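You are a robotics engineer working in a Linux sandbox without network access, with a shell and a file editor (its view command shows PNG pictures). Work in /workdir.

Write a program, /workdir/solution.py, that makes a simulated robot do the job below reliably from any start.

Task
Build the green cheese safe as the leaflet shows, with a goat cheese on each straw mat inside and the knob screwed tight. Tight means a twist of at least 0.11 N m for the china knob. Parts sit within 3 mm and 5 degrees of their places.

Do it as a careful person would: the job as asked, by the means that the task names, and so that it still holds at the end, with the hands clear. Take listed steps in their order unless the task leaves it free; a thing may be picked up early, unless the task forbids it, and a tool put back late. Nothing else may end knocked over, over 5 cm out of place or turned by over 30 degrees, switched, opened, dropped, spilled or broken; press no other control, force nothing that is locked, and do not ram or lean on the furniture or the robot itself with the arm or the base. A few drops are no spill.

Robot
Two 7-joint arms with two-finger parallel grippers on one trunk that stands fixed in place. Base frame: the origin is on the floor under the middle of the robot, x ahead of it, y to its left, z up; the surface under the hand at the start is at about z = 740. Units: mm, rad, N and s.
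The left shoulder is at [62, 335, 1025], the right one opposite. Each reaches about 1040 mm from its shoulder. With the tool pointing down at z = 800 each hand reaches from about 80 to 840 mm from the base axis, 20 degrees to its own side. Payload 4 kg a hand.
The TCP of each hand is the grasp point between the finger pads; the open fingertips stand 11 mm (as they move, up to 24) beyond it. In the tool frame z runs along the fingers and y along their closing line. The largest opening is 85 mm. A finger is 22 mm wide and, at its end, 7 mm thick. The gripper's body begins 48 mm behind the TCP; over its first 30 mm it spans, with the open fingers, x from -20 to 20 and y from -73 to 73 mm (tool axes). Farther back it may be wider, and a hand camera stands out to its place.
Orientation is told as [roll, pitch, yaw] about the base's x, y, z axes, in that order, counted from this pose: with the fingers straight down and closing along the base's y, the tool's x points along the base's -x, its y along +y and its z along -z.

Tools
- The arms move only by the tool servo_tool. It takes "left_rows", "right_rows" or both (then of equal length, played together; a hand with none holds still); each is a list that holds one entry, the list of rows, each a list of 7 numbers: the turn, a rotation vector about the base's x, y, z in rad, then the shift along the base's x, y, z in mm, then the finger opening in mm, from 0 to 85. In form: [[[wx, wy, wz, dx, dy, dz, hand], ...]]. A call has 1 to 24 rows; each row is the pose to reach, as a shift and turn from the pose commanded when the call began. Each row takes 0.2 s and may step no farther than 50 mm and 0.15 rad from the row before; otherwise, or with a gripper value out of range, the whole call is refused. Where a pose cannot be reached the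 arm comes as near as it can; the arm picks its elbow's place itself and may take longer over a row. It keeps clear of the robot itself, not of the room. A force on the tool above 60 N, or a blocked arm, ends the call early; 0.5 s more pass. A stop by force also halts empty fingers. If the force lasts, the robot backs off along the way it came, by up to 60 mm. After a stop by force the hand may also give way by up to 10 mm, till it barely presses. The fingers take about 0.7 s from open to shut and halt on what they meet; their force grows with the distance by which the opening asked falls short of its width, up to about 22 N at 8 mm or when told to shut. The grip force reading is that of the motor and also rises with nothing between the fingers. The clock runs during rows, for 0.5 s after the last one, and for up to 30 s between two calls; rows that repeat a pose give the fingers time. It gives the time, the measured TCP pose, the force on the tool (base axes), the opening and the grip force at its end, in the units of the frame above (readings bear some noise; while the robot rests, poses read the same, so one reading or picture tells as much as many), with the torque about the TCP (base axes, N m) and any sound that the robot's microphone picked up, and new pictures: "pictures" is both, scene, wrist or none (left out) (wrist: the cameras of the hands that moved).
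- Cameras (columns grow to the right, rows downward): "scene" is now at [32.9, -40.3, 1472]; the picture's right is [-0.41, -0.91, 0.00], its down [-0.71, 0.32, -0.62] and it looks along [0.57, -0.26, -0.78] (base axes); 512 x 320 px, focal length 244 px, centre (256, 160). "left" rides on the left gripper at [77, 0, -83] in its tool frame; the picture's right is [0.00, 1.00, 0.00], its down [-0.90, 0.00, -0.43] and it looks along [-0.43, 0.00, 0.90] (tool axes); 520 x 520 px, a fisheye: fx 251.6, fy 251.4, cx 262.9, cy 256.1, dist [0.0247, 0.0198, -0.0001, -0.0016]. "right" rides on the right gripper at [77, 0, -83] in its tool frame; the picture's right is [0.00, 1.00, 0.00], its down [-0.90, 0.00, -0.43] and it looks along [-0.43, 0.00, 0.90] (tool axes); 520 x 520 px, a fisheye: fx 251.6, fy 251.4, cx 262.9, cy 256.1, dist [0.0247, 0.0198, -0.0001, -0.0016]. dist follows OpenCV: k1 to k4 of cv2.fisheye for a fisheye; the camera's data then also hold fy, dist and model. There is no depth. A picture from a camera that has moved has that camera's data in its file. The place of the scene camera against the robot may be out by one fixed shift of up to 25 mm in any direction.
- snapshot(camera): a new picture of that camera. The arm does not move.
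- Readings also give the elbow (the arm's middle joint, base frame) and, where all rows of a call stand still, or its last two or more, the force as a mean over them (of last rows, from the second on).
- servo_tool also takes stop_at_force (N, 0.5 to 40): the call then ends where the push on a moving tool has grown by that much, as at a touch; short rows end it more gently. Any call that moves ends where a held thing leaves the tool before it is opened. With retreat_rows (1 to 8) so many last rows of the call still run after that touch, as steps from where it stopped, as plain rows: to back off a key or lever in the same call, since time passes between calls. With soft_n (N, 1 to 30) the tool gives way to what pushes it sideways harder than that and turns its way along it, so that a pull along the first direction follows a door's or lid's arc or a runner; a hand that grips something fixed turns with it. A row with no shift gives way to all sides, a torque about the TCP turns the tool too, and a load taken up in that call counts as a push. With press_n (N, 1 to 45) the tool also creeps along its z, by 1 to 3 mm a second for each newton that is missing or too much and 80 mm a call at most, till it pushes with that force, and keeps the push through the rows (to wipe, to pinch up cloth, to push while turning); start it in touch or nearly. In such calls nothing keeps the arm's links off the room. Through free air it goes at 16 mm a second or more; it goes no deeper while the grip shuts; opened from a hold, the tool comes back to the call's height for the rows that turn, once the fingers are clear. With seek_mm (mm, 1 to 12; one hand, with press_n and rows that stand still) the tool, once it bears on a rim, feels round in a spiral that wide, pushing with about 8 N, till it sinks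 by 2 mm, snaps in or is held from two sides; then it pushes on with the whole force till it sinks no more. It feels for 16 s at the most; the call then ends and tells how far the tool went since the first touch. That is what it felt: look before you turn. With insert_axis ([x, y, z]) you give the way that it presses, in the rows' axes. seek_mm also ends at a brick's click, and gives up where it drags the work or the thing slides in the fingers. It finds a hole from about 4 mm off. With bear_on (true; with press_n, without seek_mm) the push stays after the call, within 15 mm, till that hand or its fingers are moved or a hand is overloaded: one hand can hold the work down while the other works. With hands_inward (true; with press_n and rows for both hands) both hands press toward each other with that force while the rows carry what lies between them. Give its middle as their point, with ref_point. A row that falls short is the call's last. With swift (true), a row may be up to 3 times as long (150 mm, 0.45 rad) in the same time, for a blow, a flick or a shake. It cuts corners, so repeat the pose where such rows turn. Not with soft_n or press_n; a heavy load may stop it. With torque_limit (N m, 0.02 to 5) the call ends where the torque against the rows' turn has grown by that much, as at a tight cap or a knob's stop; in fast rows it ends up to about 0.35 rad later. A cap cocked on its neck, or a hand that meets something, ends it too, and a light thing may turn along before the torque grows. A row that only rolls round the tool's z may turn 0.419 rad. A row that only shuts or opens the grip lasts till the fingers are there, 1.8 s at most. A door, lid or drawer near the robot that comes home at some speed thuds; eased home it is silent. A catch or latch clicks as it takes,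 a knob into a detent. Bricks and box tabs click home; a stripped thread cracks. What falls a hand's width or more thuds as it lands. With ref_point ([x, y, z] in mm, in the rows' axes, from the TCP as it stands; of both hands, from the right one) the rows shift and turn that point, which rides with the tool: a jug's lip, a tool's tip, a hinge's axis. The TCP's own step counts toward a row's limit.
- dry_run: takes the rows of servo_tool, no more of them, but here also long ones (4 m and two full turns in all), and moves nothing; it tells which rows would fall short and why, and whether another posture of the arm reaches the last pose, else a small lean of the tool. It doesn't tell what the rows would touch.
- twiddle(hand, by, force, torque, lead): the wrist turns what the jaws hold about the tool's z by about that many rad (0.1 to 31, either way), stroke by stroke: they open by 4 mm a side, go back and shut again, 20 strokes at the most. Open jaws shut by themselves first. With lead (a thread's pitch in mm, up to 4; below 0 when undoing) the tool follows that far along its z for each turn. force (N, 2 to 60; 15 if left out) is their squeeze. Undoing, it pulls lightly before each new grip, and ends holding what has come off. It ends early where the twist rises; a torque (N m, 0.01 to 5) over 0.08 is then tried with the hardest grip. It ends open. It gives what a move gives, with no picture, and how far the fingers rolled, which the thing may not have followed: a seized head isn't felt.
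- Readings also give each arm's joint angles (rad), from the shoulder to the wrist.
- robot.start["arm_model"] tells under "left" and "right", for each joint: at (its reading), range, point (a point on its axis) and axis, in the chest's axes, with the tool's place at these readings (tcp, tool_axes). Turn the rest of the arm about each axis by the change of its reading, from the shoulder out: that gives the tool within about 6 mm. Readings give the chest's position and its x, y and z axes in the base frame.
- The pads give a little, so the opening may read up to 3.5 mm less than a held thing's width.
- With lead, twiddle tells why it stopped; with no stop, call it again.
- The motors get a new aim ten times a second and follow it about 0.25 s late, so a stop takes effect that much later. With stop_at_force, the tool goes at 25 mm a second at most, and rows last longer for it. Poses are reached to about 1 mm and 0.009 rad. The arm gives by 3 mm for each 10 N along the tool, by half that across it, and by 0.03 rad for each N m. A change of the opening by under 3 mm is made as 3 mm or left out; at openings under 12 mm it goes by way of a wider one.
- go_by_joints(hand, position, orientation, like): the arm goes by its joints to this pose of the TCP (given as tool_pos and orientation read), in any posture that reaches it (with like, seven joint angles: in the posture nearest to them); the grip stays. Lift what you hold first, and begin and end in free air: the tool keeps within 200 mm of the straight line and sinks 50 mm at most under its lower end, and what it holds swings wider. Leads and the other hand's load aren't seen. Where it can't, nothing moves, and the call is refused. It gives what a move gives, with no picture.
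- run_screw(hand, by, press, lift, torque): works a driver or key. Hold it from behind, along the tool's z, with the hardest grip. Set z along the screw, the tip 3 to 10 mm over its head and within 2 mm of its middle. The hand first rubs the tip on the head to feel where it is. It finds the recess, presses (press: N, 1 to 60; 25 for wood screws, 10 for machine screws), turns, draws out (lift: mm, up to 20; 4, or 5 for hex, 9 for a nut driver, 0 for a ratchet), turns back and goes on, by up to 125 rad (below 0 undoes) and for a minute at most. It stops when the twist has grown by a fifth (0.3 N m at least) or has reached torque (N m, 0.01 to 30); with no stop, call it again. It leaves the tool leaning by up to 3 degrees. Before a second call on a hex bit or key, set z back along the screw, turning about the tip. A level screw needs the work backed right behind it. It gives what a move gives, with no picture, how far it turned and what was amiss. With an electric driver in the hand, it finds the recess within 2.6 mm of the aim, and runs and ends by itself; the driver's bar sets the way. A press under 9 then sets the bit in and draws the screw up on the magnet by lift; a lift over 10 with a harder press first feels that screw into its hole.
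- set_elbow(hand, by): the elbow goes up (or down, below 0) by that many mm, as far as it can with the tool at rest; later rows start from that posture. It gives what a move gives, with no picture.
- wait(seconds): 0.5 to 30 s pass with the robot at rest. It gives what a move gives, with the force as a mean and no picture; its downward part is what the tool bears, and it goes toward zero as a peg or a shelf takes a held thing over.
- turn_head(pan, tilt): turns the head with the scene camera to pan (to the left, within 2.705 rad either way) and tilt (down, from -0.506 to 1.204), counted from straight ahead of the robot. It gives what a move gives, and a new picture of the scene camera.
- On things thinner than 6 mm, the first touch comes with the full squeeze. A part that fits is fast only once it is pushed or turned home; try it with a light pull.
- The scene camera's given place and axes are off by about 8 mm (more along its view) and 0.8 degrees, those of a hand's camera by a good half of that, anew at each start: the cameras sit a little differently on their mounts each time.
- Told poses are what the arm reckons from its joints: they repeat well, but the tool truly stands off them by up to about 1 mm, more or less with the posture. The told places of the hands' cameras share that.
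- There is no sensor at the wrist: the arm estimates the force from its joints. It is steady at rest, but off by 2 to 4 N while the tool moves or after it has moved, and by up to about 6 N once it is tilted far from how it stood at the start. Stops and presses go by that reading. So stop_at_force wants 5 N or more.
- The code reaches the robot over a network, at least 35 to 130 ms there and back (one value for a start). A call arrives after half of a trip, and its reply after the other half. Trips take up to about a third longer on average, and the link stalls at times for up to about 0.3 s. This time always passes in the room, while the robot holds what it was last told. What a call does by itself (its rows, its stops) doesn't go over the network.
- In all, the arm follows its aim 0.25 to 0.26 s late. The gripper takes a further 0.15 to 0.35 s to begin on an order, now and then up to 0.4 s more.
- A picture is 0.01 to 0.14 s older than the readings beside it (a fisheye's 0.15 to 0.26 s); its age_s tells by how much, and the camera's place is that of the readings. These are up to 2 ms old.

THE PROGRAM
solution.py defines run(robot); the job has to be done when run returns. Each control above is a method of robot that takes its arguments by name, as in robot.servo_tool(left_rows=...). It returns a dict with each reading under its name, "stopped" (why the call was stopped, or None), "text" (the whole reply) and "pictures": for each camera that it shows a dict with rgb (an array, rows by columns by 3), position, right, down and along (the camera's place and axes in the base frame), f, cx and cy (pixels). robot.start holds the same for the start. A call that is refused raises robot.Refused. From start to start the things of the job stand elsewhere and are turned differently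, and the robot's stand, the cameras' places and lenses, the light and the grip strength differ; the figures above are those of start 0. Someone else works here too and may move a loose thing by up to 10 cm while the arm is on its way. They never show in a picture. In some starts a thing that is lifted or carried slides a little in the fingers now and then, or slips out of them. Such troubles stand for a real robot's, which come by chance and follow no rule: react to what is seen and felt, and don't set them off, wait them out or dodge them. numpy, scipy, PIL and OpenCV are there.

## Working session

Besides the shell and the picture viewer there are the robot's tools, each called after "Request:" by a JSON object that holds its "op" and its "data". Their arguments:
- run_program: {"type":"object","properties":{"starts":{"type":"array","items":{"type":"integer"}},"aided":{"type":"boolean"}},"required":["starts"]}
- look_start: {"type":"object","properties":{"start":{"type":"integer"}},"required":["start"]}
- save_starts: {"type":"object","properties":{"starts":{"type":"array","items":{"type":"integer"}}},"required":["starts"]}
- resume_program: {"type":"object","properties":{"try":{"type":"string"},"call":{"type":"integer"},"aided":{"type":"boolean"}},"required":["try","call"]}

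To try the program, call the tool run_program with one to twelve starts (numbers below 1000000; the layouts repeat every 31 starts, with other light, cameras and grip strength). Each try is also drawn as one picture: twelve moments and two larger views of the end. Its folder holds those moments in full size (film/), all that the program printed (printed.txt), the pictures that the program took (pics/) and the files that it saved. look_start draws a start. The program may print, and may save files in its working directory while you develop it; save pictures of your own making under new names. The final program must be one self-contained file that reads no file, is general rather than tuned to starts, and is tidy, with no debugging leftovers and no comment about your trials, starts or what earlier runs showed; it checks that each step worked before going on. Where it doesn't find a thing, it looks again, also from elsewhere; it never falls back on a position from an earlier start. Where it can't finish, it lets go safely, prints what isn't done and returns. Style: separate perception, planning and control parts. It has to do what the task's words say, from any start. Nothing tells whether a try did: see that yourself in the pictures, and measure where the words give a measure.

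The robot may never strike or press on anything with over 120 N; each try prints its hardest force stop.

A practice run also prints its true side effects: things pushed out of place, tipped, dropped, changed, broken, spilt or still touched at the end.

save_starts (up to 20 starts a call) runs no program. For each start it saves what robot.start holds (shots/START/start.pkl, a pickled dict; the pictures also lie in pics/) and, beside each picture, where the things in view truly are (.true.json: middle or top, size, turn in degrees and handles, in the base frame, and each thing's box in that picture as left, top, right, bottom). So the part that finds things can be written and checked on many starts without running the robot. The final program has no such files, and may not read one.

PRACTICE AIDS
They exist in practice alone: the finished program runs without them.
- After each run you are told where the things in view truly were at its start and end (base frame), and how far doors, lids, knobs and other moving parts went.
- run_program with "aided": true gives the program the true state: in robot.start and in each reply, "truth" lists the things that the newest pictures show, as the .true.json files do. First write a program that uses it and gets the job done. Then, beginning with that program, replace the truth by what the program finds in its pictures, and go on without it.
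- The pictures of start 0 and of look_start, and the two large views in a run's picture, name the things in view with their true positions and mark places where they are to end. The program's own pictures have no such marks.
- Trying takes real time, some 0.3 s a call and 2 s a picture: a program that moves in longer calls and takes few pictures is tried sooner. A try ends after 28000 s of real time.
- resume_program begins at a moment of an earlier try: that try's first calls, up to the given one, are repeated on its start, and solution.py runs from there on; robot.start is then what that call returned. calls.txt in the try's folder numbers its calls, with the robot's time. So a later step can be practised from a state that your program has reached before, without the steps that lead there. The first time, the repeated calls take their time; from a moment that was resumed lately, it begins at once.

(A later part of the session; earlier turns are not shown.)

```bash
cd /workdir && cat src/d_find.py
```

```text
SEARCH_CORNER, SEARCH_CELL, SEARCH_SIZE = np.array([300.0, -690.0]), 3.0, (250, 460)
FULL_CONTRAST = 0.15


class Slices:
    """Pictures blended on level planes. What lies at a plane's height shows sharp on it, seen from above."""

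    def __init__(self, views):
        self.views, self.planes = views, {}
        self.grid = np.stack(np.indices(SEARCH_SIZE), axis=-1) * SEARCH_CELL + SEARCH_CORNER
        self.casts = [np.median(image[weight >= 0.3 * weight.max()], axis=0)
                      for image, weight in (self._lay(view, 0.0) for view in views)]

    def _lay(self, view, height):
        points = np.dstack([self.grid, np.full(SEARCH_SIZE, TABLE + height)])
        pixels = view.project(points)
        nearness = 1e5 / np.sum((points - view.pose[:3, 3]) ** 2, axis=2)
        return view.sample(view.planes, pixels), view.sample(view.clear, pixels, cv2.INTER_NEAREST) * nearness

    def at(self, height, gains):
        """How much of a colour shows at a height over the table."""
        if height not in self.planes:
            total, weights = 0.0, 1e-6
            for view, cast in zip(self.views, self.casts):
                image, weight = self._lay(view, height)
                total, weights = total + (image - cast) * weight[..., None], weights + weight[..., None]
            self.planes[height] = cv2.GaussianBlur((total / weights).astype(np.float32), (0, 0), 0.6)
        return self.planes[height] @ np.float32(gains)

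    def spots(self, probes, yaws, count):
        """The level poses at which most probes find their contrast, best first, each with its score."""
        rim = int(max(np.linalg.norm([inside, outside], axis=1).max() for _, _, inside, outside in probes)
                  / SEARCH_CELL) + 1
        images = {key: np.pad(self.at(*key) / FULL_CONTRAST, rim) for key in {probe[:2] for probe in probes}}
        best, best_yaw = np.full(SEARCH_SIZE, -1.0), np.zeros(SEARCH_SIZE)
        for yaw in yaws:
            turn, score = spin(yaw * UP)[:2, :2] / SEARCH_CELL, 0.0
            for height, gains, *places in probes:
                inside, outside = (images[height, gains][i:i + SEARCH_SIZE[0], j:j + SEARCH_SIZE[1]]
                                   for i, j in np.round(places @ turn.T).astype(int) + rim)
                score = score + np.tanh(inside - outside) / len(probes)
            best_yaw[score > best] = yaw
            best = np.maximum(best, score)
        found = []
        for _ in range(count):
            cell = np.unravel_index(best.argmax(), SEARCH_SIZE)
            found.append((flat(*self.grid[cell], TABLE, best_yaw[cell]), float(best[cell])))
            best[np.linalg.norm(self.grid - self.grid[cell], axis=2) < 25] = -1
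        return found


# A probe compares two places on a slice: (height, gains of the channels, inside, outside).
GREENER, REDDER, WHITER, WOODIER = (0, 1, 0), (0, -1, 0), (0.1, 0, 0.7), (0, 0, -1)
DARKER, PALER = (-0.4, 0, 0), (0.3, 0.7, 0)


def round_probes(height, gains, inner, outer, centre=(0, 0), count=12):
    return [(height, gains, centre + inner * way[:2], centre + outer * way[:2]) for way in ring(1, 0, count)]


def side_probes(height, gains, start, end, inner, outer, count):
    """Probes along a straight edge, with the outside on its right."""
    outward = unit(np.subtract(end, start)[::-1] * (1.0, -1.0))
    return [(height, gains, place - inner * outward, place + outer * outward)
            for place in np.linspace(start, end, 2 * count + 1)[1::2]]


def oblong_probes(height, gains, half_x, half_y, count):
    corners = np.array([(-1, -1), (1, -1), (1, 1), (-1, 1)]) * (half_x, half_y)
    return [probe for start, end in zip(corners, np.roll(corners, -1, axis=0))
            for probe in side_probes(height, gains, start, end, 5, 8, count)]


def plate_probes(height):
    return (oblong_probes(height, GREENER, PLATE_HALF, PLATE_HALF, 4)
            + [probe for corner in CORNERS for probe in round_probes(height, DARKER, 3, 13, corner, 4)])


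def moved_probes(probes, pose):
    turn, place = pose[:2, :2], pose[:2, 3]
    return [(round(height + pose[2, 3]), gains, turn @ inside + place, turn @ outside + place)
            for height, gains, inside, outside in probes]


FLOOR_PROBES = plate_probes(FLOOR_HEIGHT)
ROOF_PROBES = plate_probes(ROOF_PLATE) + round_probes(42, REDDER, 8, 34)
CHEESE_PROBES = round_probes(28, WHITER, 18, 34)
KNOB_PROBES = round_probes(28, WHITER, 10, 23)
POST_PROBES = [(height, WOODIER, np.array([0, 6 * side]), np.array([0, 24 * side]))
               for height in (0, 40, 78) for side in (-1, 1)]
PANEL_PROBES = [(93, GREENER, np.array([x, 0]), np.array([x * reach, side])) for x in (-51, -18, 18, 51)
                for reach, side in ((1, -12), (1, 12), (1.4, 0)) if side or abs(x) > 50]
HOLDER_PROBES = [(HOLDER_HEIGHT, PALER, np.array([-20, y]), np.array([-36, y])) for y in np.linspace(-98, 98, 8)]
RACK_PROBES = [(24, PALER, np.array([67 * side, y]), np.array([82 * side, y]))
               for y in (-42, 0, 42) for side in (-1, 1)]
LEAFLET_PROBES = (side_probes(0, WHITER, (0, 210), (0, -210), 6, 7, 24)
                  + [probe for z in (0, 42) for side in (-1, 1) for probe in side_probes(
                      z, WHITER, *[(0.36 * z + x, 210 * side) for x in (30, 5)[::side]], 8, 12, 2)])

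# How each kind of thing is searched for: its probes, and the yaws at which it may stand on the table.
LOOKS = {
    "roof": (ROOF_PROBES, degrees(0, 90, 4)),
    "floor": (FLOOR_PROBES, degrees(0, 90, 4)),
    "rack": (RACK_PROBES, degrees(-180, 180, 4)),
    "holder": (HOLDER_PROBES, degrees(-80, 81, 4)),
    "leaflet": (LEAFLET_PROBES, degrees(-40, 41, 2)),
    "cheese": (CHEESE_PROBES, [0.0]),
    "knob": (KNOB_PROBES, [0.0]),
    "post": (POST_PROBES, []),
    "panel": (PANEL_PROBES, []),
}
SHAPES = {"roof": ROOF, "floor": FLOOR, "rack": RACK, "holder": HOLDER, "leaflet": LEAFLET,
          "cheese": CHEESE, "knob": KNOB, "post": POST, "panel": PANEL}
ROUND = ("cheese", "knob")

# How far a thing may lie off its expected pose: on the table, in a seat, and between the fingers.
NEAR, NEAR_ROUND, NEAR_REACHES = (10, 10, 0.7, 0.002, 0.002, 0.1), (10, 10, 0.5, 0, 0, 0), (16, 9, 5, 3, 2)
IN_SEAT, ROUND_IN_SEAT = (1.5, 1.5, 1, 0, 0, 0.01), (4, 4, 0.5, 0, 0, 0)
IN_HAND = {
    "post": (2.5, 1.2, 7, 0.004, 0.05, 0.006),
    "panel": (2.5, 1.2, 9, 0.004, 0.05, 0.006),
    "roof": (2.5, 1.2, 4, 0.01, 0.05, 0.04),
    "knob": (2, 1.2, 3, 0, 0.03, 0),
}
VIEW_ERROR = (1, 1, 1, 0.003, 0.003, 0.003)


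def mats_turn(views, floor):
    """The turn of the floor's frame that brings the mats, which are yellower than the floor, to their places."""
    yellowness = np.zeros(2)
    for view in views:
        patches = [carry(floor @ turned(turn) @ place, lathe((0, 7), (0, 14)))
                   for turn in (0, QUARTER) for place in MAT_PLACES]
        colours, seen = view.colours(np.vstack(patches), Shape())
        if seen.all():
            yellowness -= (colours[:, GREENNESS] + colours[:, BLUENESS]).reshape(2, -1).mean(axis=1)
    return turned(QUARTER * yellowness.argmax())


GROOVE_PROBES = [np.array([(x, y, z) for x, z in line for y in (-8.5, 0, 8.5)], float) for line in (
    [(13.3, z) for z in range(25, 96, 10)], [(x, POST_BODY + 0.3) for x in (9, 10, 11)])]


def grooves_seen(view, post, others):
    """How surely each side of a post is grooved (above 0) or plain: a groove is a dark stripe and a dark notch."""
    grooved = np.zeros(4)
    fit = Fit([view], POST, post, (3, 3, 3, 0.01, 0.01, 0), others, reaches=(4, 3, 2))
    if fit.support < 10:
        return grooved
    others = others + POST.at(fit.pose)
    for side, probes in itertools.product(range(4), GROOVE_PROBES):
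        points = carry(fit.pose @ turned(side * QUARTER), probes)
        colours, seen = view.colours(points, others)
        light, seen = colours[:, LIGHT].reshape(-1, 3), seen.reshape(-1, 3).all(axis=1)
        left, middle, *_, last = view.project(points[[0, 1, -2]])
        (a, b), (c, d) = middle - left, unit(last - middle)
        width = abs(a * d - b * c)
        if width > 2.5 and seen.mean() > 0.4:
            darkness = np.median((light[:, [0, 2]].min(axis=1) - light[:, 1])[seen])
            grooved[side] += width * np.clip(darkness - 0.28, -0.2, 0.2)
    return grooved


def grooves_turn(views, post, others):
    """The turn of a post's frame that points its x and y out of the grooves, and how clearly they show."""
    grooved = sum(grooves_seen(view, post, others) for view in views)
    merits = [grooved @ np.roll((1, 1, -1, -1), side) for side in range(4)]
    return turned(QUARTER * np.argmax(merits)), np.diff(np.sort(merits))[-1]


class Body:
    """Something that stands by itself or is borne by another. `place` is its pose on its bearer, None if unknown."""

    def __init__(self, name, bearer=None, place=None):
        self.name, self.bearer, self.place = name, bearer, place

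    @property
    def root(self):
        return self.bearer.root if self.bearer else self

    @property
    def known(self):
        return self.place is not None and self.root.place is not None

    @property
    def pose(self):
        return self.bearer.pose @ self.place if self.bearer else self.place

    def put(self, pose, bearer=None):
        self.bearer, self.place = bearer, inverse(bearer.pose) @ pose if bearer else pose


class Thing(Body):
    """A part or a stand. Its seats are where, as (bearer, place), it was last taken from and was to go."""

    def __init__(self, name, bearer=None, place=None):
        super().__init__(name, bearer, place)
        self.shape, self.built, self.seats, self.last_seen = SHAPES[name], False, [], None

    def lose(self):
        self.bearer, self.place, self.built = None, None, False


class Room:
    """What is known of the things on the table."""

    def __init__(self):
        self.roof, self.floor, self.rack, self.holder, self.leaflet, *self.cheeses, self.knob = self.things = [
            Thing(name) for name in ("roof", "floor", "rack", "holder", "leaflet", "cheese", "cheese", "knob")]
        self.posts = [Thing("post", self.holder, slot) for slot in POST_SLOTS]
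        self.panels = [Thing("panel", self.rack, slot) for slot in PANEL_SLOTS]
        self.things += self.posts + self.panels
        self.front = np.inf

    def load(self, thing):
        """The thing and all that it bears, each with its pose in the thing's frame."""
        return [(thing, np.eye(4))] + [(upper, other.place @ place) for other in self.things if other.bearer is thing
                                       for upper, place in self.load(other)]

    def whole(self, thing):
        """The shape of a thing with its load. Parts on the floor have backgrounds of their own colours."""
        shapes = [thing.shape]
        for part, place in self.load(thing)[1:]:
            shape = part.shape.at(place)
            if part.root is self.floor and part is not self.roof:
                shape = shape.unseen() if part.name == "panel" else shape.uncued()
            shapes.append(shape)
        return join(shapes)

    def around(self, *things):
        """The bodies of everything but these things and their loads."""
        left_out = [part for thing in things for part, _ in self.load(thing)]
        return join(other.shape.at(other.pose).unseen() for other in self.things
                    if other.known and other not in left_out)

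    def fit(self, thing, views, pose=None, freedom=None, **options):
        if freedom is None:
            freedom = ROUND_ON_TABLE if thing.name in ROUND else ON_TABLE
        return Fit(views, self.whole(thing), thing.pose if pose is None else pose, freedom,
                   self.around(thing), **options)

    def candidates(self, thing, slices, count):
        """Where the thing could stand on the table without being inside another."""
        probes = [probe for part, place in self.load(thing) for probe in moved_probes(LOOKS[part.name][0], place)]
        taken = [(other.pose, other.shape.solids[0]) for other in self.things
                 if other.known and other.root is other and other is not thing]
        return [pose for pose, _ in slices.spots(probes, LOOKS[thing.name][1], count)
                if all((planes @ inverse(there) @ (*pose[:2, 3], TABLE + 10, 1)).max() > 12
                       for there, (planes, _) in taken)]

    def search(self, thing, slices):
        """Looks for a lost thing in its seats and all over the table."""
        fits = {Fit(slices.views, thing.shape.uncued(), bearer.pose @ place, (3, 3, 3, 0, 0, 0), self.around(thing),
                    reaches=(4, 3, 2)): bearer for bearer, place in thing.seats if bearer and bearer.known}
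        if len(LOOKS[thing.name][1]):
            fits.update({self.fit(thing, slices.views, pose): None for pose in self.candidates(thing, slices, 8)[:5]})
        best = max(fits, key=lambda fit: fit.support / (fit.count + 20), default=None)
        note("search", thing.name, [(round(f.quality, 2), f.count, *f.pose[:3, 3].round().tolist()) for f in fits])  #DEV
        if best and best.support > 25 and (best.shows or thing is self.leaflet and best.quality > 0.3):
            thing.put(best.pose, fits[best])

    def find_plates(self, views):
        """The roof and the floor as (shape, rough pose), found without trusting the cameras' mounts."""
        slices, plates = Slices(views), []
        for plate in (self.roof, self.floor):
            plate.put(next(iter(self.candidates(plate, slices, 8)), None))
            plates += [(plate.shape, plate.pose)] * plate.known
        return plates

    def update(self, views):
        """Brings all things up to date from views of the whole table; tells which were not found."""
        slices, lost = Slices(views), []
        for thing in [thing for thing in self.things if not thing.bearer]:
            fit = self.fit(thing, views) if thing.known else None
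            note("update", thing.name, fit and (fit.quality, fit.count, fit.change))  #DEV
            idle = thing in (self.leaflet, self.holder, self.rack) and len(self.load(thing)) == 1
            if fit and fit.shows:
                thing.put(fit.pose)
            elif not (fit and idle):
                thing.place = None
                lost.append(thing)
        for thing in lost:
            self.search(thing, slices)
        if self.floor.known and len(self.load(self.floor)) == 1:
            self.floor.place = self.floor.place @ mats_turn(views, self.floor.pose)
        for post in self.posts:
            if post.known and post.bearer is self.holder:
                turn, clearness = grooves_turn(views, post.pose, self.around(post))
                note("grooves", yaw_of(turn), clearness)  #DEV
                post.place = post.place @ turn if clearness > 1 else post.place
        self.front = min([self.front] + [corners[:, 0].min() for _, corners in self.around().solids])
        return [thing for thing in lost if not thing.known]

    def near_fit(self, base, view):
        fit = self.fit(base, [view], freedom=NEAR_ROUND if base.name in ROUND else NEAR, reaches=NEAR_REACHES)
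        note("sight", base.name, fit.quality, fit.count, fit.change)  #DEV
        return fit

    def sight(self, thing, view):
        """Brings a thing up to date from one near view; gives its pose as that view has it, or None."""
        base = thing.root
        fit = self.near_fit(base, view)
        if not fit.shows:
            return None
        seen = fit.pose @ inverse(base.pose) @ thing.pose
        base.put(levelled(fit.pose, TABLE))
        return seen

    def settle(self, thing, view, seen, freedom=None):
        """Measures where a thing sits on its bearer, given the bearer's pose in the view; tells if it shows."""
        freedom = freedom or (ROUND_IN_SEAT if thing.name in ROUND else IN_SEAT)
        fit = near_fits(view, self.whole(thing).uncued(), seen @ thing.place, freedom, self.around(thing))[0]
        note("settle", thing.name, fit.quality, fit.count, fit.change)  #DEV
        if fit.shows:
            place = inverse(seen) @ fit.pose
            thing.place = levelled(place, place[2, 3])
        return fit.shows

    def sight_held(self, thing, views):
        """Measures a held part and the floor together, from above and from the side; tells what does not show."""
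        tool, shape, others = thing.bearer.pose, thing.shape.uncued(), self.around(thing)
        pivot = flat(*tool[:3, 3], np.arctan2(-tool[0, 1], tool[1, 1]))
        freedom = IN_HAND[thing.name]
        slight = np.minimum(freedom, (1.2, 1.2, 1.2, 0.01, 0.01, 0.01))
        trials = [(guess, [Fit([view], shape, guess.pose, slight, others, (4, 3, 2), pivot) for view in views])
                  for first in views for guess in near_fits(first, shape, thing.pose, freedom, others, pivot)[:3]]
        guess, parts = max(trials, key=lambda trial: sum(fit.merit for fit in trial[1]) - trial[0].stray)
        note("held", thing.name, [(fit.quality, fit.count) for fit in parts], guess.change)  #DEV
        if not parts[-1 if parts[-1].count > 12 else 0].shows:
            return thing
        thing.put(guess.pose, thing.bearer)
        floors = [fit for fit in (self.near_fit(self.floor, view) for view in views) if fit.shows and fit.count > 40]
        if not floors:
            return self.floor
        part, floor = Leeway(guess.pose, freedom, pivot), Leeway(floors[0].pose, NEAR)
        errors = {view: Leeway(np.eye(4), VIEW_ERROR) for view in views}
        agreement = adjust([(fit.match(), leeway, errors[fit.views[0]])
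                            for fits, leeway in ((parts, part), (floors, floor)) for fit in fits if fit.shows])
        self.floor.put(levelled(floor.pose, TABLE))
        thing.put(raised(part.pose, TABLE - floor.pose[2, 3]), thing.bearer)
        note("adjusted", agreement, part.change, [e.change[:3] for e in errors.values()], thing, self.floor)  #DEV
        return None
```

```bash
cd /workdir && cat src/e_plan.py
```

```text
# =====================================================================================
# Planning
# =====================================================================================

# How each kind of part is handled. height: of the grip on it; opening: before and after the grip;
# width: between the fingers; mouth: its height over its place where it begins to go in; hover: where it waits
# before that; rise: the hand's height over the grip for a look; period: the least turn that leaves it the same;
# yaws, leans: the grips that are tried.
Hold = namedtuple("Hold", "height opening width mouth hover rise period yaws leans")
HOLDS = {
    "cheese": Hold(27, 61, 49.3, 0, 22, 45, np.pi / 12, degrees(0, 360, 15), degrees(-36, 37, 12)),
    "post": Hold(85, 38, 26, 14, 38, 62, 2 * np.pi, degrees(0, 360, 90), degrees(-21, 22, 7)),
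    "panel": Hold(86, 20, 6, 100, 128, 50, np.pi, degrees(0, 360, 180), degrees(-15, 16, 5)),
    "roof": Hold(51, 54, 34, 14, 36, 45, QUARTER, degrees(0, 360, 15), degrees(-10, 11, 5)),
    "knob": Hold(32, 52, 32.6, 12, 30, 45, np.pi / 12, degrees(0, 360, 15), degrees(-30, 31, 10)),
}
Move = namedtuple("Move", "cost hand thing grip place")

SHOULDER = np.array([62.0, 335.0, 1025.0])
ARM_REACH, WRIST_BACK = 727.0, 309.5
ROLL_LEAST, ROLL_MOST, ROLL_SEAM = -0.15, 5.7, -0.4
CRUISE_HEIGHT, HANDS_APART = 930.0, 150.0
CAMERA_PLACE = np.array([77.0, 0.0, -83.0])


class Arm:
    """What an arm can reach. Its roll is the tool's yaw, counted inward from the way in which the arm points."""

    def __init__(self, side):
        self.side, self.shoulder = side, SHOULDER * (1, side, 1)

    def wrist(self, tool):
        return tool[:3, 3] - WRIST_BACK * tool[:3, 2] - self.shoulder

    def heading(self, tool):
        """The tool's yaw, unwound as the wrist has it, and the roll."""
        x, y, _ = self.wrist(tool)
        bearing, yaw = np.arctan2(y, x), np.arctan2(-tool[0, 1], tool[1, 1])
        roll = (self.side * (yaw - bearing) - ROLL_SEAM) % (2 * np.pi) + ROLL_SEAM
        return bearing + self.side * roll, roll

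    def slack(self, tool):
        """By how much the pose lies within reach."""
        in_range = ROLL_LEAST < self.heading(tool)[1] < ROLL_MOST
        return ARM_REACH - np.linalg.norm(self.wrist(tool)) if in_range else -np.inf

    def ceiling(self, tool):
        """The greatest height to which the tool could be raised."""
        x, y, z = self.wrist(tool)
        return tool[2, 3] - z + np.sqrt(max(ARM_REACH ** 2 - x * x - y * y, 0))

    def clear_of(self, tool, other):
        """Whether the hand is well away from the other one, and on its own side of it."""
        axis = np.outer(np.linspace(0, -WRIST_BACK, 6), UP)
        gaps = carry(tool, axis)[:, None] - carry(other, axis)
        return self.side * gaps[-1, -1, 1] > 0 and np.linalg.norm(gaps, axis=2).min() > HANDS_APART

    def gazing(self, eye, target):
        """The handiest tool pose from which the camera, at the eye, sees the target beside the fingers."""
        gaze, sight = unit(np.array([-0.33, -0.45 * self.side, 0.83])), unit(target - eye)
        aimed = spin(unit(np.cross(gaze, sight)) * np.arccos(gaze @ sight))
        tools = [frame(eye, spin(sight * turn) @ aimed) @ frame(-CAMERA_PLACE) for turn in degrees(0, 360, 5)]
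        return min(tools, key=lambda tool: abs(self.heading(tool)[1] - 0.6) + 3 * tool[2, 2])

    def lookouts(self, floor):
        """Tool poses from which the camera sees the safe from the side, a corner first; the best first."""
        target = floor[:3, 3] + 125 * UP
        corner = np.clip(2.1 + wrap(self.side * yaw_of(floor) + QUARTER / 2 - 2.1, QUARTER), 1.7, 2.5)
        for reach, aside in itertools.product((325, 365), (0, -0.25, 0.25, -0.5)):
            yield self.gazing(carry(flat(*target, self.side * (corner + aside)), (reach, 0, 200)), target)

    def overhead(self, eye):
        """Tool poses that bring the camera to the eye, looking down; the handiest first."""
        tools = [frame(eye) @ tool_pose(0, 0, 0, yaw, lean) @ frame(-CAMERA_PLACE)
                 for yaw in degrees(0, 360, 20) for lean in (-0.3, 0, 0.3, 0.6)]
        return sorted((tool for tool in tools if self.slack(tool) > 10), key=lambda tool: abs(self.heading(tool)[1] - 0.6))


def skin(corners, spacing):
    """Points all over a convex solid."""
    hull = ConvexHull(corners)
    points = [hull.points[hull.vertices]]
    for triangle in hull.points[hull.simplices]:
        count = int(np.linalg.norm(triangle - np.roll(triangle, 1, axis=0), axis=1).max() / spacing) + 1
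        shares = [(i, j, count - i - j) for i in range(count + 1) for j in range(count + 1 - i)]
        points.append(shares @ triangle / count)
    points = np.vstack(points)
    _, firsts = np.unique(np.round(points / spacing), axis=0, return_index=True)
    return points[np.union1d(firsts, np.arange(len(hull.vertices)))]


@functools.lru_cache(None)
def gripper_skin(*openings):
    """The gripper at these openings, with its camera and the wrist, in the tool frame."""
    blocks = [slab((-130, 42.5, 26), (-70, 42.5, 26)) + (67.5, 0, 0), lathe((-300, 48), (-140, 60), (-84, 60)),
              slab((-205, 40, 47), (-140, 40, 47)) + (42, 0, 0)]
    return np.vstack([skin(block, 11) for block in blocks]
                     + [skin(block, 6) for opening in openings for block in gripper_blocks(opening)])


@functools.lru_cache(None)
def part_skin(name):
    return np.vstack([skin(corners, 7) for _, corners in SHAPES[name].solids])


class Relief:
    """The heights of bodies on the table, as a map."""
    CORNER, CELL, SIZE = np.array([200.0, -800.0]), 2.0, (450, 800)

    def __init__(self, shape):
        heights = np.full(self.SIZE, TABLE, np.float32)
        for planes, corners in shape.solids:
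            (x0, y0), (x1, y1) = self.cells(corners.min(axis=0)), self.cells(corners.max(axis=0)) + 1
            places = np.moveaxis(np.mgrid[x0:x1, y0:y1], 0, -1) * self.CELL + self.CORNER
            upward = np.where(np.abs(planes[:, 2]) < 1e-6, 1e-6, planes[:, 2])
            levels = -(places @ planes[:, :2].T + planes[:, 3]) / upward
            top, bottom = levels[..., upward > 0].min(axis=-1), levels[..., upward < 0].max(axis=-1)
            heights[x0:x1, y0:y1] = np.maximum(heights[x0:x1, y0:y1], np.where(top >= bottom, top, TABLE))
        self.maps = {0: heights}

    def cells(self, points):
        return np.clip(np.round((points[..., :2] - self.CORNER) / self.CELL).astype(int), 0, np.array(self.SIZE) - 1)

    def depth(self, points, margin):
        """How far the points would have to rise to be over all that lies within the margin beside them."""
        if margin not in self.maps:
            disc = cv2.getStructuringElement(cv2.MORPH_ELLIPSE, (2 * int(margin / self.CELL) + 1,) * 2)
            self.maps[margin] = cv2.dilate(self.maps[0], disc)
        cells = self.cells(points)
        return float(np.max(self.maps[margin][cells[:, 0], cells[:, 1]] - points[:, 2]))


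def paced(poses, step, turn=0.14):
    """Even steps along a chain of poses, none longer than a step or a turn."""
    places, turns = np.array(poses)[:, :3, 3], Rotation.from_matrix(np.array(poses)[:, :3, :3])
    lengths = np.maximum(np.linalg.norm(np.diff(places, axis=0), axis=1) / step,
                         (turns[1:] * turns[:-1].inv()).magnitude() / turn)
    along = np.r_[0, np.cumsum(lengths + 1e-6)]
    stops = np.linspace(0, along[-1], int(np.ceil(along[-1])) + 1)[1:]
    places = np.column_stack([np.interp(stops, along, values) for values in places.T])
    return [frame(*pair) for pair in zip(places, Slerp(along, turns)(stops).as_matrix())]


def sweep(arm, start, end, bow, haste):
    """A close chain of poses from start to end, bowed aside, and turning early (haste under 1) or late."""
    first, last = arm.heading(start)[0], arm.heading(end)[0]
    count = 2 + int(max((distance(start, end) + 2 * np.linalg.norm(bow)) / 12, abs(last - first) / 0.1))
    shares = np.linspace(0, 1, count)
    turning = np.clip(shares / haste, 0, 1) if haste < 1 else np.clip(1 - (1 - shares) * haste, 0, 1)
    leans = Slerp([0, 1], Rotation.from_matrix([spin(-first * UP) @ start[:3, :3], spin(-last * UP) @ end[:3, :3]]))
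    turns = Rotation.from_rotvec(np.outer(first + (last - first) * turning, UP)) * leans(turning)
    places = (np.outer(1 - shares, start[:3, 3]) + np.outer(shares, end[:3, 3])
              + np.outer(4 * shares * (1 - shares), (*bow, 0)))
    return [frame(*pair) for pair in zip(places, turns.as_matrix())]


def overpass(arm, chain, bodies, relief, margin, cruise):
    """The chain at heights at which each body clears the relief by its gap, or None where that is out of reach."""
    heights, ceilings = np.array([(pose[2, 3], arm.ceiling(pose)) for pose in chain]).T
    ceilings += max(0.0, min(heights[0] + 6 - ceilings[0], 20))
    needs = heights + [max(relief.depth(carry(pose, body), margin) + gap for body, gap in bodies) for pose in chain]
    needs = np.max([needs, np.r_[needs[1:], 0], np.r_[0, needs[:-1]]], axis=0)
    if (needs > ceilings).any() or not all(np.isfinite(arm.slack(pose)) for pose in chain[len(chain) // 4:]):
        return None
    wanted = np.maximum(needs, np.r_[heights[0], np.full(len(chain) - 2, cruise), heights[-1]])
    wanted = np.minimum(np.maximum.accumulate(wanted), np.maximum.accumulate(wanted[::-1])[::-1])
    steps = np.arange(len(chain))
    wanted = np.max(wanted - 12 * np.abs(steps - steps[:, None]), axis=1)
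    return [raised(pose, by) for pose, by in zip(chain, np.minimum(wanted, ceilings) - heights)]


def route(arm, start, end, gripper, load, relief):
    """Three legs of poses from start to end: straight up, over all that is in the way, straight down; or None.

    A load is given room to slide down in the fingers, as far as the arm's reach allows.
    """
    bows = [np.zeros(2)] + [way[:2] for reach in (50, 110) for way in ring(reach, 0, 8)]
    for (margin, gap), bow, haste in itertools.product(((14, 32), (8, 22), (8, 8), (4, 5)), bows, (1, 0.5, 2)):
        bodies, cruise = ([(gripper, margin)], CRUISE_HEIGHT) if load is None else ([(gripper, margin), (load, gap)], 0)
        chain = overpass(arm, sweep(arm, start, end, bow, haste), bodies, relief, margin, cruise)
        if chain:
            return [[start, chain[0]], chain, [chain[-1], end]]
    return None


def stances(arm, name, pose, relief, lift, upright=False):
    """The grips, as (yaw, lean), by which the arm can hold a part at a pose and lift it; each with cost and yaw."""
    hold, found = HOLDS[name], {}
    body = gripper_skin(hold.opening, hold.width)
    for yaw, lean in itertools.product(hold.yaws, [0.0] if upright else hold.leans):
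        tool = pose @ tool_pose(0, 0, hold.height, yaw, lean)
        slack = arm.slack(raised(tool, lift))
        if slack > 0:
            points = carry(tool, body)
            crowding = next((cost for margin, cost in ((12, 0), (6, 1.5), (2, 5))
                             if relief.depth(points, margin) < -2), None)
            if crowding is not None:
                heading, roll = arm.heading(tool)
                awkwardness = 0.3 * abs(roll - 0.8) + 14 * abs(lean) + 0.1 * max(0, 20 - slack)
                found[yaw, lean] = (crowding + awkwardness, heading)
    return found


class Planner:
    """Chooses hands, grips and ways. `can_follow(hand, legs)` asks the robot whether a way is within reach."""

    def __init__(self, room, hands, can_follow):
        self.room, self.hands, self.can_follow = room, hands, can_follow

    def relief(self, *left_out):
        return Relief(self.room.around(*left_out, *self.hands))

    def way(self, hand, end, opening):
        """The legs by which a hand gets from where it is to a pose, with what it holds."""
        load = carry(hand.thing.place, part_skin(hand.thing.name)) if hand.thing else None
        return route(hand.arm, hand.pose, end, gripper_skin(hand.aim, opening), load, self.relief())

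    def choices(self, thing, place, upright):
        """The best move of each hand and lean that takes the thing to the place, as far as its two ends go."""
        hold, relief, best = HOLDS[thing.name], self.relief(thing), {}
        for hand in self.hands:
            picks = stances(hand.arm, thing.name, thing.pose, relief, hold.rise, upright)
            lift = max(hold.rise, hold.hover)
            drops = stances(hand.arm, thing.name, place, relief, lift, upright) if picks else {}
            now = hand.arm.heading(hand.pose)[0]
            for ((yaw, lean), (first, turn)), ((last_yaw, last_lean), (last, last_turn)) in itertools.product(
                    picks.items(), drops.items()):
                if lean == last_lean and abs(wrap(last_yaw - yaw, hold.period)) < 1e-3:
                    cost = first + last + 0.4 * abs(turn - now) + 0.8 * abs(last_turn - turn)
                    key = (hand, lean, round(last_turn))
                    if key not in best or cost < best[key].cost:
                        best[key] = Move(cost, hand, thing, tool_pose(0, 0, hold.height, yaw, lean),
                                         place @ turned(last_yaw - yaw))
        return list(best.values())

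    def carrying(self, move):
        """The legs of a move from the grip to the part's place, or None."""
        hold, thing = HOLDS[move.thing.name], move.thing
        load = carry(inverse(move.grip), part_skin(thing.name))
        start, end = thing.pose @ move.grip, move.place @ move.grip
        legs = route(move.hand.arm, start, raised(end, hold.hover), gripper_skin(hold.width), load, self.relief(thing))
        return legs and legs + [[raised(end, hold.hover), end]]

    def move(self, things, place, upright=False):
        """The cheapest move that takes one of the things to the place, or None."""
        moves = [move for thing in things for move in self.choices(thing, place, upright)]
        for move in sorted(moves, key=lambda move: move.cost)[:20]:
            hold, grip = HOLDS[move.thing.name], move.thing.pose @ move.grip
            above = raised(grip, hold.rise)
            carrying = self.carrying(move)
            fetching = carrying and self.way(move.hand, above, hold.opening)
            if fetching and self.can_follow(move.hand, fetching + [[above, grip]] + carrying):
                return move
        return None

    def free_spots(self, thing, near):
        """Places on the table, among the things on it, where the thing could be set down; the nearest first."""
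        relief = self.relief(thing)
        corners = np.vstack([corners for _, corners in self.room.around(*self.hands).solids])
        (_, right, _), (back, left, _) = corners.min(axis=0), corners.max(axis=0)
        spots = [flat(x, y, TABLE) for x in np.arange(self.room.front + 30, min(back, 750), 25)
                 for y in np.arange(right + 50, left - 30, 25)]
        spots = [spot for spot in spots if relief.depth(carry(spot, part_skin(thing.name)), 24) <= 0]
        return sorted(spots, key=lambda spot: distance(spot, near))

    def relay(self, thing, place, upright=False):
        """A move to a spot on the table from which a new grip, of either hand, takes the thing to the place."""
        before = thing.bearer, thing.place
        for spot in self.free_spots(thing, place)[:80]:
            thing.put(spot)
            onward = [move for move in self.choices(thing, place, upright) if move.cost < 9]
            onward = any(self.carrying(move) for move in sorted(onward, key=lambda move: move.cost)[:3])
            thing.bearer, thing.place = before
            move = onward and self.move([thing], spot)
            if move:
                return move
        return None

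    def placing(self, hand, place):
        """The best of the turns of a place that are the same for the held part, or None if none is in reach."""
        thing, relief, options = hand.thing, self.relief(), []
        hold, now = HOLDS[thing.name], hand.arm.heading(hand.pose)[0]
        for turn in np.arange(0, 2 * np.pi - 1e-3, hold.period):
            tool = place @ turned(turn) @ inverse(thing.place)
            points = carry(tool, gripper_skin(hold.opening, hold.width))
            if hand.arm.slack(raised(tool, hold.hover)) > -4 and relief.depth(points, 2) < 0:
                crowding = sum(relief.depth(points, margin) > -2 for margin in (6, 12))
                options.append((2 * crowding + abs(hand.arm.heading(tool)[0] - now), turn))
        return next((place @ turned(turn) for _, turn in sorted(options) if self.way(
            hand, raised(place @ turned(turn), hold.hover) @ inverse(thing.place), hand.aim)), None)

    def shortfall(self, floor):
        """By how much the farthest place of a post or panel lies out of reach for an upright grip."""
        arm = min(self.hands, key=lambda hand: np.linalg.norm(hand.arm.wrist(self.room.holder.pose))).arm
        tools = [floor @ place @ tool_pose(0, 0, HOLDS[name].height + max(HOLDS[name].hover, HOLDS[name].rise))
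                 for name, places in (("post", POST_PLACES), ("panel", PANEL_PLACES)) for place in places]
        return max(0.0, max(np.linalg.norm(arm.wrist(tool)) for tool in tools) - ARM_REACH + 10)

    def pull(self):
        """The shift along one of its sides that brings the floor best within reach, without meeting anything."""
        floor, relief = self.room.floor.pose, self.relief(self.room.floor)
        options = [(self.shortfall(floor), np.zeros(3))]
        for side in range(4):
            for length in range(10, 140, 5):
                shift = length * (floor @ turned(side * QUARTER))[:3, 0]
                points = carry(shifted(floor, shift), part_skin("floor"))
                if relief.depth(points, 6) > 0.5 or points[:, 0].min() < self.room.front - 25:
                    break
                options.append((self.shortfall(shifted(floor, shift)) + 0.1 * length, shift))
        return min(options, key=lambda option: option[0])[1]
```

```bash
cd /workdir && cat src/f_ctrl.py
```

```text
# =====================================================================================
# Control
# =====================================================================================

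WIDE_OPEN, NEARLY_SHUT = 85.0, 14.0
CALL_ROWS = 22
EMPTY_STEP, LOADED_STEP, SLOW_STEP, CREEP_STEP = 45.0, 28.0, 5.0, 1.2
USUAL_JOINTS = [-0.5, 0.44, -0.74, 1.54, 0.3, 1.28, 2.71]


class Hitch(Exception):
    """A step did not go as planned; it may be tried again after a new look."""


class Hand(Body):
    """A gripper with its camera. `aim` is the opening last asked of it, `thing` what it holds,
    `watched` the pose of the floor on which its camera is trained."""

    def __init__(self, name, side):
        super().__init__(name)
        self.arm, self.mount = Arm(side), np.zeros(6)
        self.aim, self.thing, self.watched = WIDE_OPEN, None, None
        self.opening = self.squeeze = self.joints = None

    def read(self, reply):
        turn = Rotation.from_euler("xyz", reply[f"{self.name}_orientation"]).as_matrix()
        self.place = frame(reply[f"{self.name}_tool_pos"], turn @ TOOL_DOWN)
        self.opening, self.squeeze = reply[f"{self.name}_gripper_width"], reply[f"{self.name}_finger_force"]
        self.joints = reply[f"{self.name}_joint angles"]

    def station(self, x, y, z, yaw=0.0, lean=0.0):
        """A pose given for the left hand, mirrored for the right one."""
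        return tool_pose(x, self.arm.side * y, z, self.arm.side * yaw, lean)

    def rows(self, poses):
        rows, last = [], np.zeros(3)
        for pose in poses:
            turn = turn_between(self.pose, pose)
            if turn @ last < -1:
                turn *= 1 - 2 * np.pi / np.linalg.norm(turn)
            rows.append([*map(float, turn), *map(float, pose[:3, 3] - self.pose[:3, 3]), float(self.aim)])
            last = turn
        return [rows]


class Rig:
    """The robot's two hands, moved by poses."""

    def __init__(self, robot):
        self.robot, self.hands = robot, [Hand("left", 1), Hand("right", -1)]
        self.take(robot.start)

    def take(self, reply):
        self.reply = reply
        for hand in self.hands:
            hand.read(reply)
        return reply

    def view(self, hand):
        """What the hand's camera showed at the end of the last call."""
        blocks = [carry(each.pose, block) for each in self.hands for block in gripper_blocks(each.opening)]
        return View(self.reply["pictures"][hand.name], blocks, hand.mount)

    def look(self, hands):
        self.follow({hand: [] for hand in hands}, look=True)
        return [self.view(hand) for hand in hands]

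    def can_follow(self, hand, legs):
        poses = [pose for leg in legs for pose in paced(leg, 200, 0.9)][:24]
        try:
            reply = self.robot.dry_run(**{f"{hand.name}_rows": hand.rows(poses)})
        except self.robot.Refused as refusal:
            note("dry refused", refusal)  #DEV
            return True
        note("dry", hand.name, len(poses), reply["text"][:300] if reply.get(f"{hand.name} hand would fall short") else "ok")  #DEV
        return not reply.get(f"{hand.name} hand would fall short")

    def play(self, paths, look=False, **options):
        """Runs each hand through its poses; tells whether they got to the end unstopped."""
        count = max(map(len, paths.values())) + 2 * look
        paths = {hand: path + (path[-1:] or [hand.pose]) * (count - len(path)) for hand, path in paths.items()}
        for first in range(0, count, CALL_ROWS):
            rows = {f"{hand.name}_rows": hand.rows(path[first:first + CALL_ROWS]) for hand, path in paths.items()}
            pictures = {"pictures": "wrist"} if look and first + CALL_ROWS >= count else {}
            reply = self.take(self.robot.servo_tool(**rows, **pictures, **options))
            self.notice_loss()
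            if "out of reach" in reply["text"]:
                note("short", reply["text"][-400:])  #DEV
                raise Hitch("a pose was out of reach")
            if reply["stopped"]:
                note("stopped", reply["stopped"][:75])  #DEV
                return False
        return True

    def notice_loss(self):
        """Opens a hand from which the part is gone, lest it catch hold of something else."""
        for hand in self.hands:
            thing = hand.thing
            if thing and ("left the tool" in (self.reply["stopped"] or "")
                          or hand.opening < HOLDS[thing.name].width - 4):
                hand.thing = None
                thing.lose()
                thing.last_seen = hand.pose
                self.fingers(hand, HOLDS[thing.name].opening)
                raise Hitch(f"the {thing.name} slipped out of the hand")

    def follow(self, paths, look=False):
        if not self.play(paths, look):
            raise Hitch(self.reply["stopped"])

    def straight(self, hand, pose, step=LOADED_STEP, look=False):
        self.follow({hand: paced([hand.pose, pose], step)}, look)

    def feel(self, hand, poses, force, step=SLOW_STEP):
        """Moves slowly through the poses till the hand meets a force; tells whether it went all the way."""
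        path = [pose for leg in zip([hand.pose] + poses, poses) for pose in paced(leg, step, 0.03)]
        return self.play({hand: path}, stop_at_force=force)

    def seek(self, hand):
        """Feels round for the hole on whose rim the held part stands."""
        self.play({hand: [hand.pose] * 3}, press_n=11, seek_mm=4, insert_axis=[0, 0, -1])

    def fingers(self, hand, *openings):
        rows = [[0.0] * 6 + [float(opening)] for opening in openings]
        hand.aim = openings[-1]
        self.take(self.robot.servo_tool(**{f"{hand.name}_rows": [rows]}))

    def unwind(self, hand, pose):
        """Brings an arm whose wrist or shoulder stands the other way round into its usual posture."""
        if hand.joints[1] < 0 or hand.joints[6] < 0:
            self.straight(hand, pose, EMPTY_STEP)
            angles = Rotation.from_matrix(pose[:3, :3] @ TOOL_DOWN).as_euler("xyz")
            self.take(self.robot.go_by_joints(hand=hand.name, position=pose[:3, 3].tolist(),
                                              orientation=angles.tolist(), like=USUAL_JOINTS))
            note("unwound", hand.name, hand.joints, self.reply["stopped"])  #DEV


# Stations (x, y, z, yaw, lean) from which the hands' cameras see the table, and at which an idle hand waits.
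OVERVIEW = [(500, 330, 1010, 0.15, 0), (580, 300, 985, 0.15, 0.3), (540, 125, 990, 0, 0)]
TURNED_VIEWS = [(520, 200, 960, 1.6, 0), (490, 170, 960, 2.9, 0)]
FURTHER_VIEWS = [(600, 440, 985, 0.3, 0.35), (430, 200, 1010, 0, 0), (600, 130, 985, 0, 0.2)]
WAITING = (420, 440, 1040, 0.4, 0)
CHEESE_SQUEEZE = (1.0, 5.5)
SEATED, IN_PLACE, KNOB_ON_STUD = 3.0, 2.2, 10.0
INSERT_LOOKS = 12
KNOB_TORQUE, KNOB_PITCH = 0.16, 1.0


def in_place(pose, place):
    return distance(pose, place) < IN_PLACE and abs(pose[2, 3] - place[2, 3]) < IN_PLACE


class Worker:
    """The skills: looking, taking, setting in, drawing the floor near, screwing."""

    def __init__(self, robot):
        self.rig, self.room = Rig(robot), Room()
        self.hands = self.rig.hands
        self.planner = Planner(self.room, self.hands, self.can_follow)

    def other(self, hand):
        return self.hands[1 - self.hands.index(hand)]

    def way(self, hand, pose, opening=None):
        legs = self.planner.way(hand, pose, opening or hand.aim)
        if not legs:
            raise Hitch(f"the {hand.name} hand has no free way")
        return legs

    def travel(self, ways, opening=None, look=False):
        """Takes hands along their ways."""
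        paths = {}
        for hand, legs in ways.items():
            paths[hand] = [pose for leg in legs for pose in paced(leg, LOADED_STEP if hand.thing else EMPTY_STEP)]
            hand.aim, hand.watched = opening or hand.aim, None
        self.rig.follow(paths, look)

    def stand_by(self, hands):
        ways = {hand: self.way(hand, hand.station(*WAITING))
                for hand in hands if distance(hand.pose, hand.station(*WAITING)) > 30}
        if ways:
            self.travel(ways)

    def make_room(self, hand, legs):
        """Sends the other hand aside, unless it is watching and clear of this way."""
        other = self.other(hand)
        if other.watched is None or not all(hand.arm.clear_of(pose, other.pose) for leg in legs for pose in leg):
            self.stand_by([other])

    def can_follow(self, hand, legs):
        self.make_room(hand, legs)
        return self.rig.can_follow(hand, legs)

    def go(self, hand, pose, opening=None, look=False):
        legs = self.way(hand, pose, opening)
        self.make_room(hand, legs)
        self.travel({hand: legs}, opening, look)

    def watch(self, hand):
        """Brings the other hand to where it sees the safe from the side."""
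        watcher, floor = self.other(hand), self.room.floor.pose
        if watcher.watched is None or distance(watcher.watched, floor) > 25:
            for pose in watcher.arm.lookouts(floor):
                legs = watcher.arm.clear_of(pose, hand.pose) and self.planner.way(watcher, pose, NEARLY_SHUT)
                if legs and self.rig.can_follow(watcher, legs):
                    self.travel({watcher: legs}, NEARLY_SHUT)
                    watcher.watched = floor
                    return
            raise Hitch(f"the {watcher.name} hand finds no place from which to watch")

    def tour(self, stations):
        """The views of the empty hands from these stations."""
        self.stand_by([hand for hand in self.hands if hand.thing])
        hands, views = [hand for hand in self.hands if not hand.thing], []
        for station in stations:
            ways = {hand: self.way(hand, hand.station(*station), WIDE_OPEN) for hand in hands}
            self.travel(ways, WIDE_OPEN, look=True)
            views += [self.rig.view(hand) for hand in hands]
        return views

    def circle(self, spot):
        """Views from all round a spot on the table, as far as the hands reach."""
        target, views = np.r_[spot[:2, 3], TABLE + 20], []
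        for hand in self.hands:
            for bearing in hand.arm.side * degrees(0, 360, 60):
                eye = carry(flat(*target, bearing), (140, 0, 290))
                if len([view for view in views if np.linalg.norm(view.told[:3, 3] - eye) < 30]):
                    continue
                for tool in hand.arm.overhead(eye):
                    x, y, z = carry(inverse(tool), target) - CAMERA_PLACE
                    if -0.6 < x / z < 0.3 and abs(y / z) < 0.6:
                        legs = self.planner.way(hand, tool, WIDE_OPEN)
                        if legs and self.can_follow(hand, legs):
                            self.travel({hand: legs}, WIDE_OPEN, look=True)
                            views.append(self.rig.view(hand))
                        break
        return views

    def survey(self, views=None):
        """Finds all things anew, looking from elsewhere too for those that don't show."""
        views = views or self.tour(OVERVIEW)
        lost = self.room.update(views)
        if lost:
            further = self.tour(FURTHER_VIEWS)
            lost = self.room.update(further + views) and self.room.update(further + self.tour(OVERVIEW))
        note("survey", [thing.name for thing in lost], self.room)  #DEV

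    def get_ready(self):
        """Measures the cameras' mounts on the roof and the floor, and finds the things."""
        for hand in self.hands:
            self.rig.unwind(hand, hand.station(*WAITING))
        for stations in (OVERVIEW, OVERVIEW[::-1], FURTHER_VIEWS):
            views = self.tour(stations + TURNED_VIEWS)
            plates = self.room.find_plates(views)
            if all([calibrate([view for view in views if view.mount is hand.mount], plates) for hand in self.hands]):
                break
        self.survey(views)

    def look_at(self, thing, view):
        """The thing's pose as the view has it."""
        seen = self.room.sight(thing, view)
        if seen is None:
            raise Hitch(f"the {thing.root.name} is not where it was")
        return seen

    def locate(self, thing, views):
        """Measures where a thing is, in the first of these near views that shows it."""
        for view in views:
            seen = self.look_at(thing.bearer or thing, view)
            if not thing.bearer or self.room.settle(thing, view, seen):
                note("located", thing)  #DEV
                return
        bearer, thing.seats = thing.bearer, thing.seats + [(thing.bearer, thing.place)]
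        thing.lose()
        raise Hitch(f"the {thing.name} does not show on the {bearer.name}")

    def approach(self, hand, thing, grip):
        """Brings the open hand over a thing and looks at it."""
        hold = HOLDS[thing.name]
        self.go(hand, raised(thing.pose @ grip, hold.rise), hold.opening, look=True)
        self.locate(thing, [self.rig.view(hand)])

    def reach_round(self, hand, thing, grip):
        tool = thing.pose @ grip
        if not self.rig.feel(hand, [raised(tool, HOLDS[thing.name].rise), tool], 10):
            raise Hitch(f"the fingers met something on their way to the {thing.name}")

    def grasp(self, hand, thing, grip):
        hold = HOLDS[thing.name]
        self.approach(hand, thing, grip)
        self.reach_round(hand, thing, grip)
        if thing.name == "cheese":
            self.pinch(hand, hold.width)
        else:
            self.rig.fingers(hand, 0)
        note("gripped", hand.opening, hand.squeeze)  #DEV
        if abs(hand.opening - hold.width) > 3:
            self.rig.fingers(hand, hold.opening)
            raise Hitch(f"the fingers did not shut on the {thing.name}")

    def pinch(self, hand, width):
        """Shuts by small steps on something soft, just so far that it is held and not dented."""
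        aim = width - 1.1
        for _ in range(5):
            self.rig.fingers(hand, aim + 6.4, aim + 3.2, aim, aim, aim, aim)
            note("pinch", aim, hand.opening, hand.squeeze, self.rig.reply["stopped"])  #DEV
            if not self.rig.reply["stopped"]:
                if CHEESE_SQUEEZE[0] <= hand.squeeze <= CHEESE_SQUEEZE[1]:
                    return
                aim += 0.5 if hand.squeeze > CHEESE_SQUEEZE[1] else -0.5
            self.rig.fingers(hand, width + 10)

    def take(self, hand, thing, grip):
        self.grasp(hand, thing, grip)
        hand.thing, thing.built, thing.seats = thing, False, [(thing.bearer, thing.place)]
        thing.put(thing.pose, hand)
        self.rig.straight(hand, raised(hand.pose, 22), 7)

    def bring(self, hand, bearer, place, look=False):
        """Carries the held part to over a place on the bearer, or on the table."""
        thing = hand.thing
        thing.seats = thing.seats[:1] + [(bearer, place)]
        over = raised(bearer.pose @ place if bearer else place, HOLDS[thing.name].hover)
        self.go(hand, over @ inverse(thing.place), look=look)

    def lay(self, hand, bearer, place):
        """Sets the held part down on the bearer, or on the table, by the hand's own view, and lets it go."""
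        thing = hand.thing
        self.bring(hand, bearer, place, look=bool(bearer))
        goal = self.look_at(bearer, self.rig.view(hand)) @ place if bearer else place
        tool = levelled(goal, goal[2, 3]) @ inverse(thing.place)
        self.rig.feel(hand, [raised(tool, HOLDS[thing.name].hover), raised(tool, 0.5)], 7)
        self.let_go(hand, bearer, place)

    def sight_held(self, hand):
        """Measures the held part against the floor with both hands' cameras; tells what does not show."""
        for _ in range(2):
            missed = self.room.sight_held(hand.thing, self.rig.look([hand, self.other(hand)]))
            if not missed:
                break
        return missed

    def insert(self, hand, bearer, place):
        """Lowers the held part into its place, looking between the stages; begins anew where it catches."""
        thing, hold, rig = hand.thing, HOLDS[hand.thing.name], self.rig
        self.bring(hand, bearer, place)
        self.watch(hand)
        before, catches = np.inf, 0
        for _ in range(INSERT_LOOKS):
            missed = self.sight_held(hand)
            goal = bearer.pose @ place
            tool, height = goal @ inverse(thing.place), thing.pose[2, 3] - goal[2, 3]
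            if missed and height > hold.mouth - 2:
                raise Hitch(f"the {missed.name} does not show where it should")
            misfit = distance(goal, thing.pose) + 50 * np.linalg.norm(turn_between(goal, thing.pose))
            note("insert", thing.name, (inverse(goal) @ thing.pose)[:3, 3], turn_between(goal, thing.pose), rig.reply[hand.name + "_contact_force"])  #DEV
            if height < (KNOB_ON_STUD if thing is self.room.knob else SEATED) and distance(goal, thing.pose) < 3:
                return
            if height > hold.mouth + 3 and misfit > 5:
                rig.straight(hand, raised(tool, max(height, hold.mouth + 10)), SLOW_STEP)
            elif height > hold.mouth + 3:
                if rig.feel(hand, [raised(tool, height), raised(tool, hold.mouth + 4)], 9):
                    rig.feel(hand, [raised(tool, hold.mouth - 15.5)], 9, CREEP_STEP)
            elif height < min(hold.mouth - 6, before - 2):
                rig.feel(hand, [raised(tool, -1.5)], 11, SLOW_STEP if height > 15 else CREEP_STEP)
                if thing.name == "panel" and thing.pose[2, 3] - goal[2, 3] < hold.mouth / 4:
                    return
            else:
                catches += 1
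                note("CAUGHT", thing.name, catches)  #DEV
                if catches % 3 == 2 and thing.name in ("post", "knob"):
                    rig.seek(hand)
                else:
                    rig.straight(hand, raised(hand.pose, hold.mouth + 12 - height), 8)
            before = height
        raise Hitch(f"the {thing.name} does not go in")

    def let_go(self, hand, bearer, place):
        """Opens the hand and backs it off."""
        thing, hold = hand.thing, HOLDS[hand.thing.name]
        hand.thing, thing.bearer, thing.place = None, bearer, place
        self.rig.fingers(hand, hold.opening)
        self.rig.straight(hand, raised(hand.pose, hold.rise), 20)

    def check(self, hand, thing):
        """Measures where a part that was let go has come to rest."""
        watchers = [other for other in self.hands if other.watched is not None]
        self.locate(thing, self.rig.look(watchers + [hand]))

    def draw_near(self, post):
        """Slides the floor within reach by a post that stands in it, with the fingers closing along the pull."""
        shift, hold = self.planner.pull(), HOLDS["post"]
        note("pull", shift, self.planner.shortfall(self.room.floor.pose))  #DEV
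        options = []
        for hand in self.hands:
            grips = stances(hand.arm, "post", post.pose, self.planner.relief(post), hold.rise, upright=True)
            for (yaw, _), (cost, _) in grips.items():
                grip = tool_pose(0, 0, hold.height - 10, yaw)
                tool = post.pose @ grip
                if abs(tool[:3, 1] @ shift) > 15 and hand.arm.slack(raised(shifted(tool, shift), hold.rise)) > 0:
                    options.append((cost + distance(hand.pose, tool) / 100, hand, grip))
        if options:
            _, hand, grip = min(options, key=lambda option: option[0])
            self.stand_by([self.other(hand)])
            self.grasp(hand, post, grip)
            start = hand.pose
            self.rig.feel(hand, [shifted(start, shift + 7 * unit(shift)), shifted(start, shift + 2 * unit(shift))], 14)
            self.rig.fingers(hand, hold.opening)
            self.room.floor.put(shifted(self.room.floor.pose, (hand.pose - start)[:3, 3] * (1, 1, 0)))
            self.rig.straight(hand, raised(hand.pose, hold.rise + 10), 20)
            self.check(hand, post)
            post.built = any(in_place(post.place, place) for place in POST_PLACES)

    def screw(self, hand):
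        """Turns the knob down on its stud till it sits on the roof and holds the torque; tells whether it does."""
        knob, roof, hold = self.room.knob, self.room.roof, HOLDS["knob"]
        pose, hand.thing = knob.pose, None
        knob.put(pose, roof)
        rises = 0
        for _ in range(10):
            reply = self.rig.take(self.rig.robot.twiddle(hand=hand.name, by=12.5, force=20, lead=KNOB_PITCH,
                                                         torque=KNOB_TORQUE))
            note("twiddle", reply["stopped"], reply.get("fingers rolled"), reply.get("strokes"), hand.pose[:3, 3], tilt_of(hand.pose), hand.opening)  #DEV
            rose, hand.aim = "twist" in (reply["stopped"] or ""), hold.opening
            rises = rises + 1 if rose and (not rises or reply["fingers rolled"] < 0.5) else int(rose)
            view, = self.rig.look([hand])
            knob.place = flat(0, 0, knob.place[2, 3] - (0 if rose else 2 * KNOB_PITCH))
            self.room.settle(knob, view, self.look_at(roof, view), (0.5, 0.5, 3, 0, 0, 0))
            note("knob", knob.place[:3, 3], knob)  #DEV
            if rises >= 2:
                break
            grip = raised(roof.pose, max(BOSS_TOP, knob.place[2, 3]) + hold.height)
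            self.rig.straight(hand, tool_pose(*grip[:3, 3], hand.arm.heading(hand.pose)[0]))
        self.rig.straight(hand, raised(hand.pose, hold.rise), 20)
        return rises >= 2 and knob.place[2, 3] < BOSS_TOP + 3
```

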